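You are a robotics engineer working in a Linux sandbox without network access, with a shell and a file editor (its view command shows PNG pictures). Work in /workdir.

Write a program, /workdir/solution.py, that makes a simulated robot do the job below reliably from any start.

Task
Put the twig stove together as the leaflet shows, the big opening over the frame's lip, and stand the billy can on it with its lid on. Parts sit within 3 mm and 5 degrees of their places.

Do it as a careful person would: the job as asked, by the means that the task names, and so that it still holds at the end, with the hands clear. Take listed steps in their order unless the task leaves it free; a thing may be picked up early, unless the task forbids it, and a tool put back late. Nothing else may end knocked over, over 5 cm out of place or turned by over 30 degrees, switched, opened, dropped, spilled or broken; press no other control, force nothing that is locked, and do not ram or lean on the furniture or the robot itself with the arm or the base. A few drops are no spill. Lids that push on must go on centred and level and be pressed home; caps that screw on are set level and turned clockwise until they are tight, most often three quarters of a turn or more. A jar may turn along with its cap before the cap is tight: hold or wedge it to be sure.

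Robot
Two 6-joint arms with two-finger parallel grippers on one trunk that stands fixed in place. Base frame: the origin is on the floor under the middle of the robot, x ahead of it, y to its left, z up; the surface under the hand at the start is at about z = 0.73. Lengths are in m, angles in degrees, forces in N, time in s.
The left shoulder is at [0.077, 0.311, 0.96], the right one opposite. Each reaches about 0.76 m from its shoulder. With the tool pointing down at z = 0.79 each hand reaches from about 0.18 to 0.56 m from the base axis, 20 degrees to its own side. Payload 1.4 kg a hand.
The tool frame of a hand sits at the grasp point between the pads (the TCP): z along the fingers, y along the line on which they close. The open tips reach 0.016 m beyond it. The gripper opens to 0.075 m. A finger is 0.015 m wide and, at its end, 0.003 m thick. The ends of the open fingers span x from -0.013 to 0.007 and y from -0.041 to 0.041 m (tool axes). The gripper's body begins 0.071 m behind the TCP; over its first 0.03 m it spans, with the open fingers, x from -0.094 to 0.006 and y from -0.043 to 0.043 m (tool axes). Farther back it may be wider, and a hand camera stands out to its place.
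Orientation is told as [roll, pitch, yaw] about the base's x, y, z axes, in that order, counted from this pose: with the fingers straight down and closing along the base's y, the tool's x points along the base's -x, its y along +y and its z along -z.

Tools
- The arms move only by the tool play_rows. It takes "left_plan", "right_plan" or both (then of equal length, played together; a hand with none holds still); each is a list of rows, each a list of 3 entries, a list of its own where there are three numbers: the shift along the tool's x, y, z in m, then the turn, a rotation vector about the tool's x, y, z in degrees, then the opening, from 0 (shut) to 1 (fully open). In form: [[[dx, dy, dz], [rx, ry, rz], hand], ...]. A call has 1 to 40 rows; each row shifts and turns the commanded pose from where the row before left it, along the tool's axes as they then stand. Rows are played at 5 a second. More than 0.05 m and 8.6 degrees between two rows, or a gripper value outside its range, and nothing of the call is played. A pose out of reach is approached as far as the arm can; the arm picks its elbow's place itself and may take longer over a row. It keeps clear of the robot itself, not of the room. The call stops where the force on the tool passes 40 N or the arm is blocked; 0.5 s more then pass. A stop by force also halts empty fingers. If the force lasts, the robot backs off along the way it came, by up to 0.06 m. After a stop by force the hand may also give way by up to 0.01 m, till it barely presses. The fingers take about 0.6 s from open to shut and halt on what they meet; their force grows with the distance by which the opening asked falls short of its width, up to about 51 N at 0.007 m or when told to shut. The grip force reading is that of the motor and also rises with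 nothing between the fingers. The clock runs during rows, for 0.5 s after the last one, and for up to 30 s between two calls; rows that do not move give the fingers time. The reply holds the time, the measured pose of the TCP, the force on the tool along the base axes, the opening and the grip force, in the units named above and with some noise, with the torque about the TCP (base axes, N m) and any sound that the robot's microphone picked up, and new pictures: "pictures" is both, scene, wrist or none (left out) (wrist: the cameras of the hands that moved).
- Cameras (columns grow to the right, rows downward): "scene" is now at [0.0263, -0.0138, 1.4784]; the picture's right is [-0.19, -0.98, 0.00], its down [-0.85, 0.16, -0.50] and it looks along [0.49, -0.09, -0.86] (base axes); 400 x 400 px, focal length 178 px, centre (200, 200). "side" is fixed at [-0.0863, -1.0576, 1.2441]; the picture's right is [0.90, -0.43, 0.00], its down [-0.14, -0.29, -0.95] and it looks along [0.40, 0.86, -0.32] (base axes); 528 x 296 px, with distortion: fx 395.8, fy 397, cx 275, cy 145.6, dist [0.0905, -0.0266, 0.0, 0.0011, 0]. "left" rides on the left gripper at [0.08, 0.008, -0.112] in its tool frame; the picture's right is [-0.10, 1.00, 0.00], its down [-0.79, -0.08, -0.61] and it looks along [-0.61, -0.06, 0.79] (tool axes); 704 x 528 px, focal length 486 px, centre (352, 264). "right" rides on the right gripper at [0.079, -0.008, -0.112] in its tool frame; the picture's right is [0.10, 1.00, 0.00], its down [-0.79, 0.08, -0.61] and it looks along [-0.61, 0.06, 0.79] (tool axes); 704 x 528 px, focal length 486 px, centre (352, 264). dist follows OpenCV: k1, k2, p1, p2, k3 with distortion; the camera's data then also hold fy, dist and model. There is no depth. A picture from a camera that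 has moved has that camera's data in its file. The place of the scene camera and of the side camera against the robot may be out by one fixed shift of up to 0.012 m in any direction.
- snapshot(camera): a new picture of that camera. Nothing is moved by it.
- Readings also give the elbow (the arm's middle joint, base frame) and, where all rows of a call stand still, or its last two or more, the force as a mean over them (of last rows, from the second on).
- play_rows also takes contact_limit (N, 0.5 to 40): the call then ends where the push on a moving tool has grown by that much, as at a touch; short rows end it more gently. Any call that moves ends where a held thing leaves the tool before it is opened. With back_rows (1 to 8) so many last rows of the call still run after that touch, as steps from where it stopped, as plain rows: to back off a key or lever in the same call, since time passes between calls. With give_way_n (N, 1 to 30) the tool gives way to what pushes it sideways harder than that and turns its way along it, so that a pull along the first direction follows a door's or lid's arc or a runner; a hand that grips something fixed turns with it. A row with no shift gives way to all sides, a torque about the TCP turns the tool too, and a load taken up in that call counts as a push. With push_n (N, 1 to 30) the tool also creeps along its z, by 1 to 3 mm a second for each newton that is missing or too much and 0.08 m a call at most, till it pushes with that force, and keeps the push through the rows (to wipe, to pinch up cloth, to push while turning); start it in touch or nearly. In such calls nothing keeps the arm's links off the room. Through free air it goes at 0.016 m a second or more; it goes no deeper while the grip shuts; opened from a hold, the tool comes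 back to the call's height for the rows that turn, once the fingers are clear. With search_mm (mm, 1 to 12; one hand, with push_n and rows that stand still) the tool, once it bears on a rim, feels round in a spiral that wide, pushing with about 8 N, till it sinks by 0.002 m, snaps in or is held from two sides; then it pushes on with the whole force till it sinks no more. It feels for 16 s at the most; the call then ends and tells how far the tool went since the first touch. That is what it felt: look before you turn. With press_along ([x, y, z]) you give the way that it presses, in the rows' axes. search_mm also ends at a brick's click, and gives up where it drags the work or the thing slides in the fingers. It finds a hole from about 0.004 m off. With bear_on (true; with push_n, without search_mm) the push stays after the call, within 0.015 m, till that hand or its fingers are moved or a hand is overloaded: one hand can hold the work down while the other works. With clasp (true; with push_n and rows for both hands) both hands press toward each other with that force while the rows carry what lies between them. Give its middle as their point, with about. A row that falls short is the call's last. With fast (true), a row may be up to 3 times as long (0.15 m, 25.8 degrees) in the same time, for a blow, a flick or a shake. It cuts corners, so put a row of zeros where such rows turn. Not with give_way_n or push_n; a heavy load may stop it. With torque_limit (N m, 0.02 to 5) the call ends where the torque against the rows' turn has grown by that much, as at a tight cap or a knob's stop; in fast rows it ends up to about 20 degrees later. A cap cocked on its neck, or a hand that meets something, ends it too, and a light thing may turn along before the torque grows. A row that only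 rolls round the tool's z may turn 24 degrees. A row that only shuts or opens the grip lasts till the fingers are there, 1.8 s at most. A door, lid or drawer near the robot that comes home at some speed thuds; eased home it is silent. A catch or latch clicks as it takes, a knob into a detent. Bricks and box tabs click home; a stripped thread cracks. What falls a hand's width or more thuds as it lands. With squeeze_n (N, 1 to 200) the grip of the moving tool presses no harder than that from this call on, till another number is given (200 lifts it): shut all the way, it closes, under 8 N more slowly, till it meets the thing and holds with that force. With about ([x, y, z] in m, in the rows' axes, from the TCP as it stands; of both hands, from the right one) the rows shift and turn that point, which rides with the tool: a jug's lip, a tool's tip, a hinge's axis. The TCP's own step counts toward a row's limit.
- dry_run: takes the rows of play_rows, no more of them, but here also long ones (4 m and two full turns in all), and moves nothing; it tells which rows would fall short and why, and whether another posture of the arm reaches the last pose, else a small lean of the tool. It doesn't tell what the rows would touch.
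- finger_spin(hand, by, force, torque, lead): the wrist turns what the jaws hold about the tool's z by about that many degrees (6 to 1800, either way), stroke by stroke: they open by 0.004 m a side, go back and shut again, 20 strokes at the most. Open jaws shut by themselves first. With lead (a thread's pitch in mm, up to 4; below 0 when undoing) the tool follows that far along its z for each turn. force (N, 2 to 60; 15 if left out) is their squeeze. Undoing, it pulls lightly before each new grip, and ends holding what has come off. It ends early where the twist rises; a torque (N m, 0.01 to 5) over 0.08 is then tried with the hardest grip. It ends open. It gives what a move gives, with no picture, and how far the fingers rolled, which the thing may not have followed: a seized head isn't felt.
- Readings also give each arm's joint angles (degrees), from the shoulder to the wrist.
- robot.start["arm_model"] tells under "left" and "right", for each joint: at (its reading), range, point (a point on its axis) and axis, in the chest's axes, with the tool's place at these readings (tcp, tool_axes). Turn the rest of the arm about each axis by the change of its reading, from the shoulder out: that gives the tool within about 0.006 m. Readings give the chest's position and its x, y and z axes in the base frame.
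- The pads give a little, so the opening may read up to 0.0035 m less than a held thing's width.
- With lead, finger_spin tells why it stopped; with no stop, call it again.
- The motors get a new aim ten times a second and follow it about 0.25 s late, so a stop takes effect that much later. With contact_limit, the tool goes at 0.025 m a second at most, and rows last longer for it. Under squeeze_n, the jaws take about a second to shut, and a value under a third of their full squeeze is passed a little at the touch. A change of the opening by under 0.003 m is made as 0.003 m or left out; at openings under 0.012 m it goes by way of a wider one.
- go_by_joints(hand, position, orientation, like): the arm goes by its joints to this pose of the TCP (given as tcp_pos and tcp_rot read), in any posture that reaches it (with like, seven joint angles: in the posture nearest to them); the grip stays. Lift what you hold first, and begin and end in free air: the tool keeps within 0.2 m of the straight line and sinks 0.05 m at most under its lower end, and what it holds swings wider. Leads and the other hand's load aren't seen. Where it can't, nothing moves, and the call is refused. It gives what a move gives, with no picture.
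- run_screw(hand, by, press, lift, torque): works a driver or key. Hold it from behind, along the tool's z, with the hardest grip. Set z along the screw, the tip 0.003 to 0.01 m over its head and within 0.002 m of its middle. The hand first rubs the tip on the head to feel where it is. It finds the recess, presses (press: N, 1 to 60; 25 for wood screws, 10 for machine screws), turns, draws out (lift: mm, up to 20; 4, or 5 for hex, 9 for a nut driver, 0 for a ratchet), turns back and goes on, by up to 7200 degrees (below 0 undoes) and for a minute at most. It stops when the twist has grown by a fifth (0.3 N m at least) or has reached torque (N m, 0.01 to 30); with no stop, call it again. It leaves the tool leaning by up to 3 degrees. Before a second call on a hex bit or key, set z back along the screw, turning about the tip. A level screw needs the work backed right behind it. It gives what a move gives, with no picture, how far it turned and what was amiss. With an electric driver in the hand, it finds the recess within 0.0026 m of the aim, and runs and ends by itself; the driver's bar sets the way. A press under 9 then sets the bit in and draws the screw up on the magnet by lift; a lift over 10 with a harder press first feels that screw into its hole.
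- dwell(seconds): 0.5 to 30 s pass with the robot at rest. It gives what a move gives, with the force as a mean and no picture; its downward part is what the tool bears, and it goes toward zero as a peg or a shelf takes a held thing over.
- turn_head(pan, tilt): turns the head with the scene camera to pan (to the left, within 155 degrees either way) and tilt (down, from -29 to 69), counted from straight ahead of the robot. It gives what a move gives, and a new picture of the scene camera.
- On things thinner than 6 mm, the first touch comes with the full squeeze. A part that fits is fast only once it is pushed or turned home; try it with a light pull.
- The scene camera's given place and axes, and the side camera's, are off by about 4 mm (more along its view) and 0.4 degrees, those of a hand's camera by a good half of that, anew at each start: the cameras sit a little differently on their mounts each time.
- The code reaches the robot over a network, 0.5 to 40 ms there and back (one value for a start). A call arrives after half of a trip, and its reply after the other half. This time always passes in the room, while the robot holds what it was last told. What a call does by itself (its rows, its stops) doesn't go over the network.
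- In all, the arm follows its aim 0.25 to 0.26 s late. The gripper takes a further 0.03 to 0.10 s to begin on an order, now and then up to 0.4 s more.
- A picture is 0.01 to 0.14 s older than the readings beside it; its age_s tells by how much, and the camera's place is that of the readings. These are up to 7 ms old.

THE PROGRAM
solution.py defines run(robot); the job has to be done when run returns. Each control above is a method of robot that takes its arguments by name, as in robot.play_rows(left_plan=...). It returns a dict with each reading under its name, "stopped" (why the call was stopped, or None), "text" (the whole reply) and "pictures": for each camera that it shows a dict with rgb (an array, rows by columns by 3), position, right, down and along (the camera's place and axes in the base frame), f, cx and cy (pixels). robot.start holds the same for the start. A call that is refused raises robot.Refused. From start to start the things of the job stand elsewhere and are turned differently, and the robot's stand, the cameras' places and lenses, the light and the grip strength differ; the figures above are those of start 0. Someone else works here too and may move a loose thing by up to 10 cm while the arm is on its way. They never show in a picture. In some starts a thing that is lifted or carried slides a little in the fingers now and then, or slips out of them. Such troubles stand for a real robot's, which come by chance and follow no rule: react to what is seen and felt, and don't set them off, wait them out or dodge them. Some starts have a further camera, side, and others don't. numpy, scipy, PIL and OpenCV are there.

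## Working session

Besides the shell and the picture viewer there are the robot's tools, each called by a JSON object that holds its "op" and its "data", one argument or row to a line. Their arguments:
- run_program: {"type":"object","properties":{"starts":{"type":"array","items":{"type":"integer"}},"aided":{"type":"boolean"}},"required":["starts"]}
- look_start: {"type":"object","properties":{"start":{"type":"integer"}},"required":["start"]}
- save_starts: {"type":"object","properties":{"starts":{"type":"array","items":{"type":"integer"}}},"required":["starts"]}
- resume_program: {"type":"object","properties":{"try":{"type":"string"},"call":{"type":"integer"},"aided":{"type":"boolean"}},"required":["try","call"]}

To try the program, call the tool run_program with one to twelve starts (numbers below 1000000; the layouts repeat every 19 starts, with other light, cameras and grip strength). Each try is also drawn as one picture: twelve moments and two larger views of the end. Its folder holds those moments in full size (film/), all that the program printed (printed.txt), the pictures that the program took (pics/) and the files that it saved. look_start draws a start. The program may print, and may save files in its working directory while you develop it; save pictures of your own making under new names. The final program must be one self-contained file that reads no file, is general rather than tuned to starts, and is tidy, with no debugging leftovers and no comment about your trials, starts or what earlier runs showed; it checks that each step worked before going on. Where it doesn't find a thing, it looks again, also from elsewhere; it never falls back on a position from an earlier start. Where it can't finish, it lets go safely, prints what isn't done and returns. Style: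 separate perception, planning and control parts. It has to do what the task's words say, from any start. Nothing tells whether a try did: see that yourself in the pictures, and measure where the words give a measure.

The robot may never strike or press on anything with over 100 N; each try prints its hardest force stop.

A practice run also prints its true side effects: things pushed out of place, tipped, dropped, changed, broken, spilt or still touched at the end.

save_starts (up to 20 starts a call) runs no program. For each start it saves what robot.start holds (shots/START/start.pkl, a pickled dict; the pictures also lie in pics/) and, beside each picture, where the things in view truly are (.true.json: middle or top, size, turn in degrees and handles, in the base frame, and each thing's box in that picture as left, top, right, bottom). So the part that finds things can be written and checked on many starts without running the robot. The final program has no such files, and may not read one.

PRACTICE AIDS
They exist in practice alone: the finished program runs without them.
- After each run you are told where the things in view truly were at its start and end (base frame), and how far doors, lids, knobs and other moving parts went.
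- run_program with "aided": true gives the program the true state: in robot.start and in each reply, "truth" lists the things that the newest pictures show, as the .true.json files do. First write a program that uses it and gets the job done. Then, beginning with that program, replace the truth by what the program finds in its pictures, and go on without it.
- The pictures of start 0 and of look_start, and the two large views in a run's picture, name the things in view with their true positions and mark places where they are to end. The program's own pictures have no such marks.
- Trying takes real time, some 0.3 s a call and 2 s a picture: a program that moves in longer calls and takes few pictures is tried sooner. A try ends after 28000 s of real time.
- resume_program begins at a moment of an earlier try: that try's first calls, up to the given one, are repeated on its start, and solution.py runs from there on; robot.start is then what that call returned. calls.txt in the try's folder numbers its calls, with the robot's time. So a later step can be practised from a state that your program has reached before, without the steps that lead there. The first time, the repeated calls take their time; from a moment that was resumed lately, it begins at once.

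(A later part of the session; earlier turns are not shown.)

```bash
cd /workdir; cat src/08_control.py; grep -l "no hand can take up" runs/*/printed.txt
```

```text
# ======================================================================================================
# Control
# ======================================================================================================

BRISK, STEADY, GENTLE = 36 * MM, 22 * MM, 7 * MM         # way per row
FRICTION = np.array([0.12, 0.68, 0.45, 0.42, 0.18, 0.12]) * DEG      # by which a turning joint trails its command
TRIM_GAINS = np.array([0.8, 0.8, 0.45, 0.45, 0.8, 0.8])              # lower for the joints that stick and slip
SLIGHT_TURN, SCATTER, MOST_BIAS = 0.15 * DEG, 1.5 * DEG, 4 * DEG
ROWS_PER_CALL = 40
MISS_WEIGHTS = np.array([1, 1, 0.4, 0.03, 0.03, 0.05])
HEADROOM = 20 * MM


def reading(reply, side):
    rotation = Rotation.from_euler('xyz', reply[side + '_tcp_rot'], degrees=True).as_matrix()
    return pose(rotation, reply[side + '_tcp_pos']) @ TOOL_DOWN


def miss(actual, wanted):
    """How far something is off its pose, with most weight on where it is sideways."""
    turned = motion_between(wanted, actual)[3:]
    return np.linalg.norm(np.r_[actual[:3, 3] - wanted[:3, 3], wanted[:3, :3] @ turned] * MISS_WEIGHTS)


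def directions(start, path):
    """The way, from -1 to 1, in which each joint is turning at each posture of a path."""
    ways, behind = [], start
    for posture in path:
        behind = np.clip(behind, posture - SLIGHT_TURN, posture + SLIGHT_TURN)
        ways.append((posture - behind) / SLIGHT_TURN)
    return np.array(ways)


class Drive:
    """Moves one arm. Its soft joints come to rest short of their command, so it aims that much beyond."""

    def __init__(self, robot, world, arm):
        self.robot, self.world, self.arm = robot, world, arm
        self.command = forward(arm.side, arm.read).tool
        self.aim, self.bias = arm.joints, np.zeros(6)    # the last posture asked for, and each joint's steady lag
        self.width = FULL_OPENING

    @property
    def dropped(self):
        """The part that the hand should hold, if its fingers have shut on nothing."""
        return self.world.held(self.arm) if self.width < THINNEST else None

    def _play(self, rows):
        side = self.arm.side
        for first in range(0, len(rows), ROWS_PER_CALL):
            plan = [[row[:3].tolist(), (row[3:] / DEG).tolist(), float(self.arm.opening)]
                    for row in rows[first:first + ROWS_PER_CALL]]
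            try:
                reply = self.robot.play_rows(**{side + '_plan': plan})
            except self.robot.Refused as refusal:
                self.command = forward(side, self.arm.read).tool
                raise Failure(f'a move of the {side} arm was refused ({refusal})') from refusal
            for arm in self.world.arms:
                self.world.take_reading(arm, reading(reply, arm.side))
            self.width = reply[side + '_grip_width']
            if reply['stopped']:
                self.command = reading(reply, side)
                raise Failure(f'the {side} arm was stopped ({reply["stopped"]})')
            if self.dropped:
                raise Failure(f'the {self.dropped.name} has slipped out')

    def _trim(self, wanted):
        """Learns from how far the joints are off a posture. Too large a bias is moved into the command."""
        side, short = self.arm.side, wanted - self.arm.joints
        self.bias = self.bias + short - (1 - TRIM_GAINS) * np.clip(short, -SCATTER, SCATTER)
        if abs(self.bias).max() > MOST_BIAS:
            self.command, self.bias = forward(side, backward(side, self.command)[0] - self.bias).tool, np.zeros(6)

    def follow(self, path, pace, touching=False):
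        """Goes through these postures (true joint angles) and comes to rest."""
        arm, rows, path = self.arm, [], np.array(path)
        commands = path - arm.error_at(path) + self.bias + FRICTION * directions(arm.joints, path)
        for target in forward(arm.side, np.clip(commands, JOINT_LOW, JOINT_HIGH)).tool:
            motion = motion_between(self.command, target)
            count = int(max(np.linalg.norm(motion[:3]) / (1.3 * pace), np.linalg.norm(motion[3:]) / (8 * DEG))) + 1
            for place in line(self.command, target, count):
                rows.append(motion_between(self.command, place))
                self.command = place
        self.aim = path[-1]
        self._play(rows + [np.zeros(6)])
        if not touching:
            self._trim(self.aim)

    def travel(self, corners):
        """Goes along a route, with a short rest at each corner so as not to cut it."""
        path, last, pace = [], self.arm.joints, STEADY if self.world.held(self.arm) else BRISK
        for corner in corners:
            path += [*joint_line(self.arm.side, last, corner, pace), corner]
            last = corner
        self.follow(path, pace)

    def _postures(self, places, body):
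        joints, slack = self.arm.solve(places @ inverse(body.pose) @ self.arm.tool.pose)
        if slack[-1] < -3:
            raise Failure(f'the {self.arm.side} arm does not reach that far')
        return joints

    def glide(self, goal, body, touching=False):
        """Takes the tool, or a body that goes with it, straight to goal."""
        places = line(body.pose, goal, int(gap(body.pose, goal) / GENTLE) + 1)
        self.follow(self._postures(places, body), GENTLE, touching)

    def rise(self, height):
        self.glide(raised(self.arm.tool.pose, height), self.arm.tool)

    def relax(self):
        """Stops pushing, if something holds the arm off its aim."""
        if gap(forward(self.arm.side, self.aim).tool, self.arm.pose) > 4 * MM:
            self.follow([self.arm.joints], GENTLE, touching=True)

    def retreat(self, height):
        """Takes the tool up by height: straight, or as much back along its fingers as the reach demands."""
        tool = self.arm.tool.pose
        back = tool @ shift(z=height / min(tool[2, 2], -0.5))
        goals = line(raised(tool, height), back, 3)
        goals = np.vstack([[raised(tool, height)], goals])
        self.glide(goals[np.argmax(np.minimum(self.arm.solve(goals)[1], 1))], self.arm.tool)

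    def settle(self, goal, body, tolerance, tries=6):
        """Brings a body that goes with the tool to goal, going by the readings; tells how far off it stays."""
        stuck = 0
        for _ in range(tries):
            before = miss(body.pose, goal)
            if before < tolerance or stuck == 2:
                break
            self.glide(goal, body)
            stuck = stuck + 1 if miss(body.pose, goal) > max(0.9 * before, 5 * MM) else 0
        return miss(body.pose, goal)

    def sink(self, seat, body, low, stride, push):
        """Lowers a body over a seat till it is low, or lags by push behind its aim; tells its height.

        It may touch things on the way, so it is trimmed only sideways.
        """
        aim = height = body.pose[2, 3] - seat[2, 3]
        for _ in range(20):
            if height < low or height - aim > push:
                break
            aim -= min(stride, height - low + 1.3 * MM)
            self.glide(raised(seat, aim), body, touching=True)
            height = body.pose[2, 3] - seat[2, 3]
            self._trim(self._postures(raised(seat, height)[None], body)[0])
        return height

    def drag(self, goal, body):
        """Slides a body over the bench to goal, aiming beyond it by as much as it stays behind."""
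        aim = goal
        for _ in range(3):
            self.glide(aim, body, touching=True)
            behind = motion_between(body.pose, goal) * (1, 1, 0, 0, 0, 1)
            if not 2.5 * MM < gap(twist(behind), np.eye(4)) < 30 * MM:
                break
            aim = aim @ twist(0.8 * behind)

    def set_fingers(self, opening):
        self.arm.opening = opening
        self._play([np.zeros(6)] * 4)

    def arrive(self, goal):
        """Takes the tool straight to goal; tells whether it got there without meeting anything."""
        tool = self.arm.tool
        with contextlib.suppress(Failure):
            self.glide(goal, tool, touching=True)
            return gap(tool.pose, goal) < 9 * MM and self.settle(goal, tool, 1.5 * MM) < 4 * MM
        return False

    def shut(self, widths):
        """Shuts the fingers; tells whether they halt between these two widths, with no stop by force."""
        with contextlib.suppress(Failure):
            self.set_fingers(0.0)
            return widths[0] < self.width < widths[1]
        return False

    def back_out(self, opening):
        """Eases off, opens the fingers and draws them back along their length."""
        self.relax()
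        self.set_fingers(opening)
        self.glide(backed_off(self.arm.tool.pose, 35 * MM), self.arm.tool)

    def picture(self):
        return self.robot.snapshot(camera=self.arm.side)['pictures'][self.arm.side]


class Pilot:
    """Takes the arms about the bench, clear of the things and of each other."""

    def __init__(self, robot, world, random):
        self.world, self.random, self.patch = world, random, None
        self.drives = {arm: Drive(robot, world, arm) for arm in world.arms}

    def space(self, arm, opening=None, other_postures=()):
        return live_space(self.world, self.patch, arm, opening, other_postures)

    def withdraw(self, arm):
        """Lifts a hand till neither it nor its load is in or against anything, straight up if it reaches."""
        space, tool = self.space(arm), arm.tool.pose
        space.other_arm = None
        if space.clearance(arm.joints[None])[0] >= 4 * MM:
            return
        up, back, inward = np.array([0, 0, 1]), -tool[:3, 2], SHOULDER[arm.side] - tool[:3, 3]
        inward /= np.linalg.norm(inward)
        for way in (up, (up + back) / 2, back, (2 * up + inward) / 3, (up + inward) / 2, (up + 3 * inward) / 4):
            goals = np.array([shift(*way * length) @ tool for length in np.arange(5, 140, 5) * MM])
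            joints, slack = arm.solve(goals)
            way_out = (space.clearance(joints) > 8 * MM) & (slack > -3)
            if way_out.any():
                return self.drives[arm].glide(goals[way_out.argmax()], arm.tool)
        raise Failure(f'the {arm.side} hand cannot get clear')

    def make_way(self, arm, postures):
        """Parks the other arm if it is near any of these postures of an arm."""
        space = self.space(arm)
        space.solids = []
        beside_other = space.clearance(postures)
        space.other_arm = None
        if (beside_other < np.minimum(space.clearance(postures), 40 * MM)).any():
            self.park(self.world.other(arm))

    def try_route(self, arm, goal, opening):
        """Takes an arm to a posture if there is a clear route past the other one; tells if so."""
        self.withdraw(arm)
        route = plan_route(self.space(arm, max(arm.opening, opening)), goal, self.random)
        if route is not None:
            arm.opening = opening
            self.drives[arm].travel(route)
        return route is not None

    def park(self, arm):
        goal = PARKED[arm.side]
        if abs(arm.joints - goal).max() > 6 * DEG and not self.try_route(arm, goal, arm.opening):
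            raise Failure(f'there is no clear way back for the {arm.side} arm')

    def travel(self, arm, goal, opening):
        """Takes an arm to a posture by a clear route; the other one makes way if it has to."""
        self.make_way(arm, goal[None])
        if not self.try_route(arm, goal, opening):
            self.park(self.world.other(arm))
            if not self.try_route(arm, goal, opening):
                raise Failure(f'there is no clear way for the {arm.side} arm')

    def hover(self, arm, tool, height, opening):
        """Takes the tool to a height over a pose, or a little more, and tells the postures of the way down."""
        heights = (height + HEADROOM, height + HEADROOM / 2, height, height / 2, 0)
        joints, slack = arm.solve(np.array([raised(tool, height) for height in heights]))
        self.make_way(arm, joints)
        self.travel(arm, joints[0 if slack[0] > 3 else 1 if slack[1] > 3 else 2], opening)
        return joints[2:]
runs/025_start109/printed.txt
runs/045_start284/printed.txt
```

```bash
cd /workdir; python -m py_compile solution.py && echo compiles; for d in runs/045_start*; do cmp -s $d/solution.py solution.py && echo -n "same " || echo -n "DIFF "; echo "$d slips=$(grep -c -E 'left the tool|slipped out' $d/printed.txt) missed_grasps=$(grep -c -E 'did not get' $d/printed.txt) | $(tail -1 $d/printed.txt)"; done; echo; grep -h Setback runs/045_start2{75,76,77,78,79,80,81,82,83,85,86}/printed.txt | cut -c1-110 | sort | uniq -c; echo; grep -n -E "^import|^from|print\(|open\(|pickle|truth" solution.py
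```

```text
compiles
same runs/045_start275 slips=1 missed_grasps=0 | The stove is built.
same runs/045_start276 slips=0 missed_grasps=0 | The stove is built.
same runs/045_start277 slips=0 missed_grasps=2 | The stove is built.
same runs/045_start278 slips=0 missed_grasps=0 | The stove is built.
same runs/045_start279 slips=0 missed_grasps=0 | The stove is built.
same runs/045_start280 slips=1 missed_grasps=0 | The stove is built.
same runs/045_start281 slips=0 missed_grasps=0 | The stove is built.
same runs/045_start282 slips=0 missed_grasps=0 | The stove is built.
same runs/045_start283 slips=3 missed_grasps=0 | The stove is built.
same runs/045_start284 slips=2 missed_grasps=1 | Not done; not in place: vent plate, feed plate, pot bar, pot bar, billy can, lid.
same runs/045_start285 slips=0 missed_grasps=0 | The stove is built.
same runs/045_start286 slips=0 missed_grasps=0 | The stove is built.

      2 Setback: the fingers did not get round the vent plate.
      1 Setback: the frame is not where it was.
      2 Setback: the left arm does not reach that far.
      1 Setback: the left arm was stopped (stopped in row 6 (left hand): the held thing left the tool; the commanded p
      1 Setback: the pot bar is not where it was.
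      1 Setback: the right arm does not reach that far.
      1 Setback: the right arm was stopped (stopped in row 10 (right hand): the held thing left the tool; the commande
      1 Setback: the right arm was stopped (stopped in row 6 (right hand): the held thing left the tool; the commanded
      1 Setback: the right arm was stopped (stopped in row 8 (right hand): the held thing left the tool; the commanded
      1 Setback: the right arm was stopped (stopped in row 9 (right hand): the held thing left the tool; the commanded

11:import contextlib
12:import copy
13:import functools
14:import itertools
15:from collections import Counter, namedtuple
17:import cv2
18:import numpy as np
19:from scipy.sparse.csgraph import dijkstra
20:from scipy.spatial import ConvexHull, KDTree
21:from scipy.spatial.distance import cdist
22:from scipy.spatial.transform import Rotation
2564:        print(f'Setback: {failure}.')
2841:            print('Not done; not in place:', ', '.join(missing) + '.')
2843:            print('The stove is built.' if self.inspected else 'The stove is built, but its last check is not done.')
```

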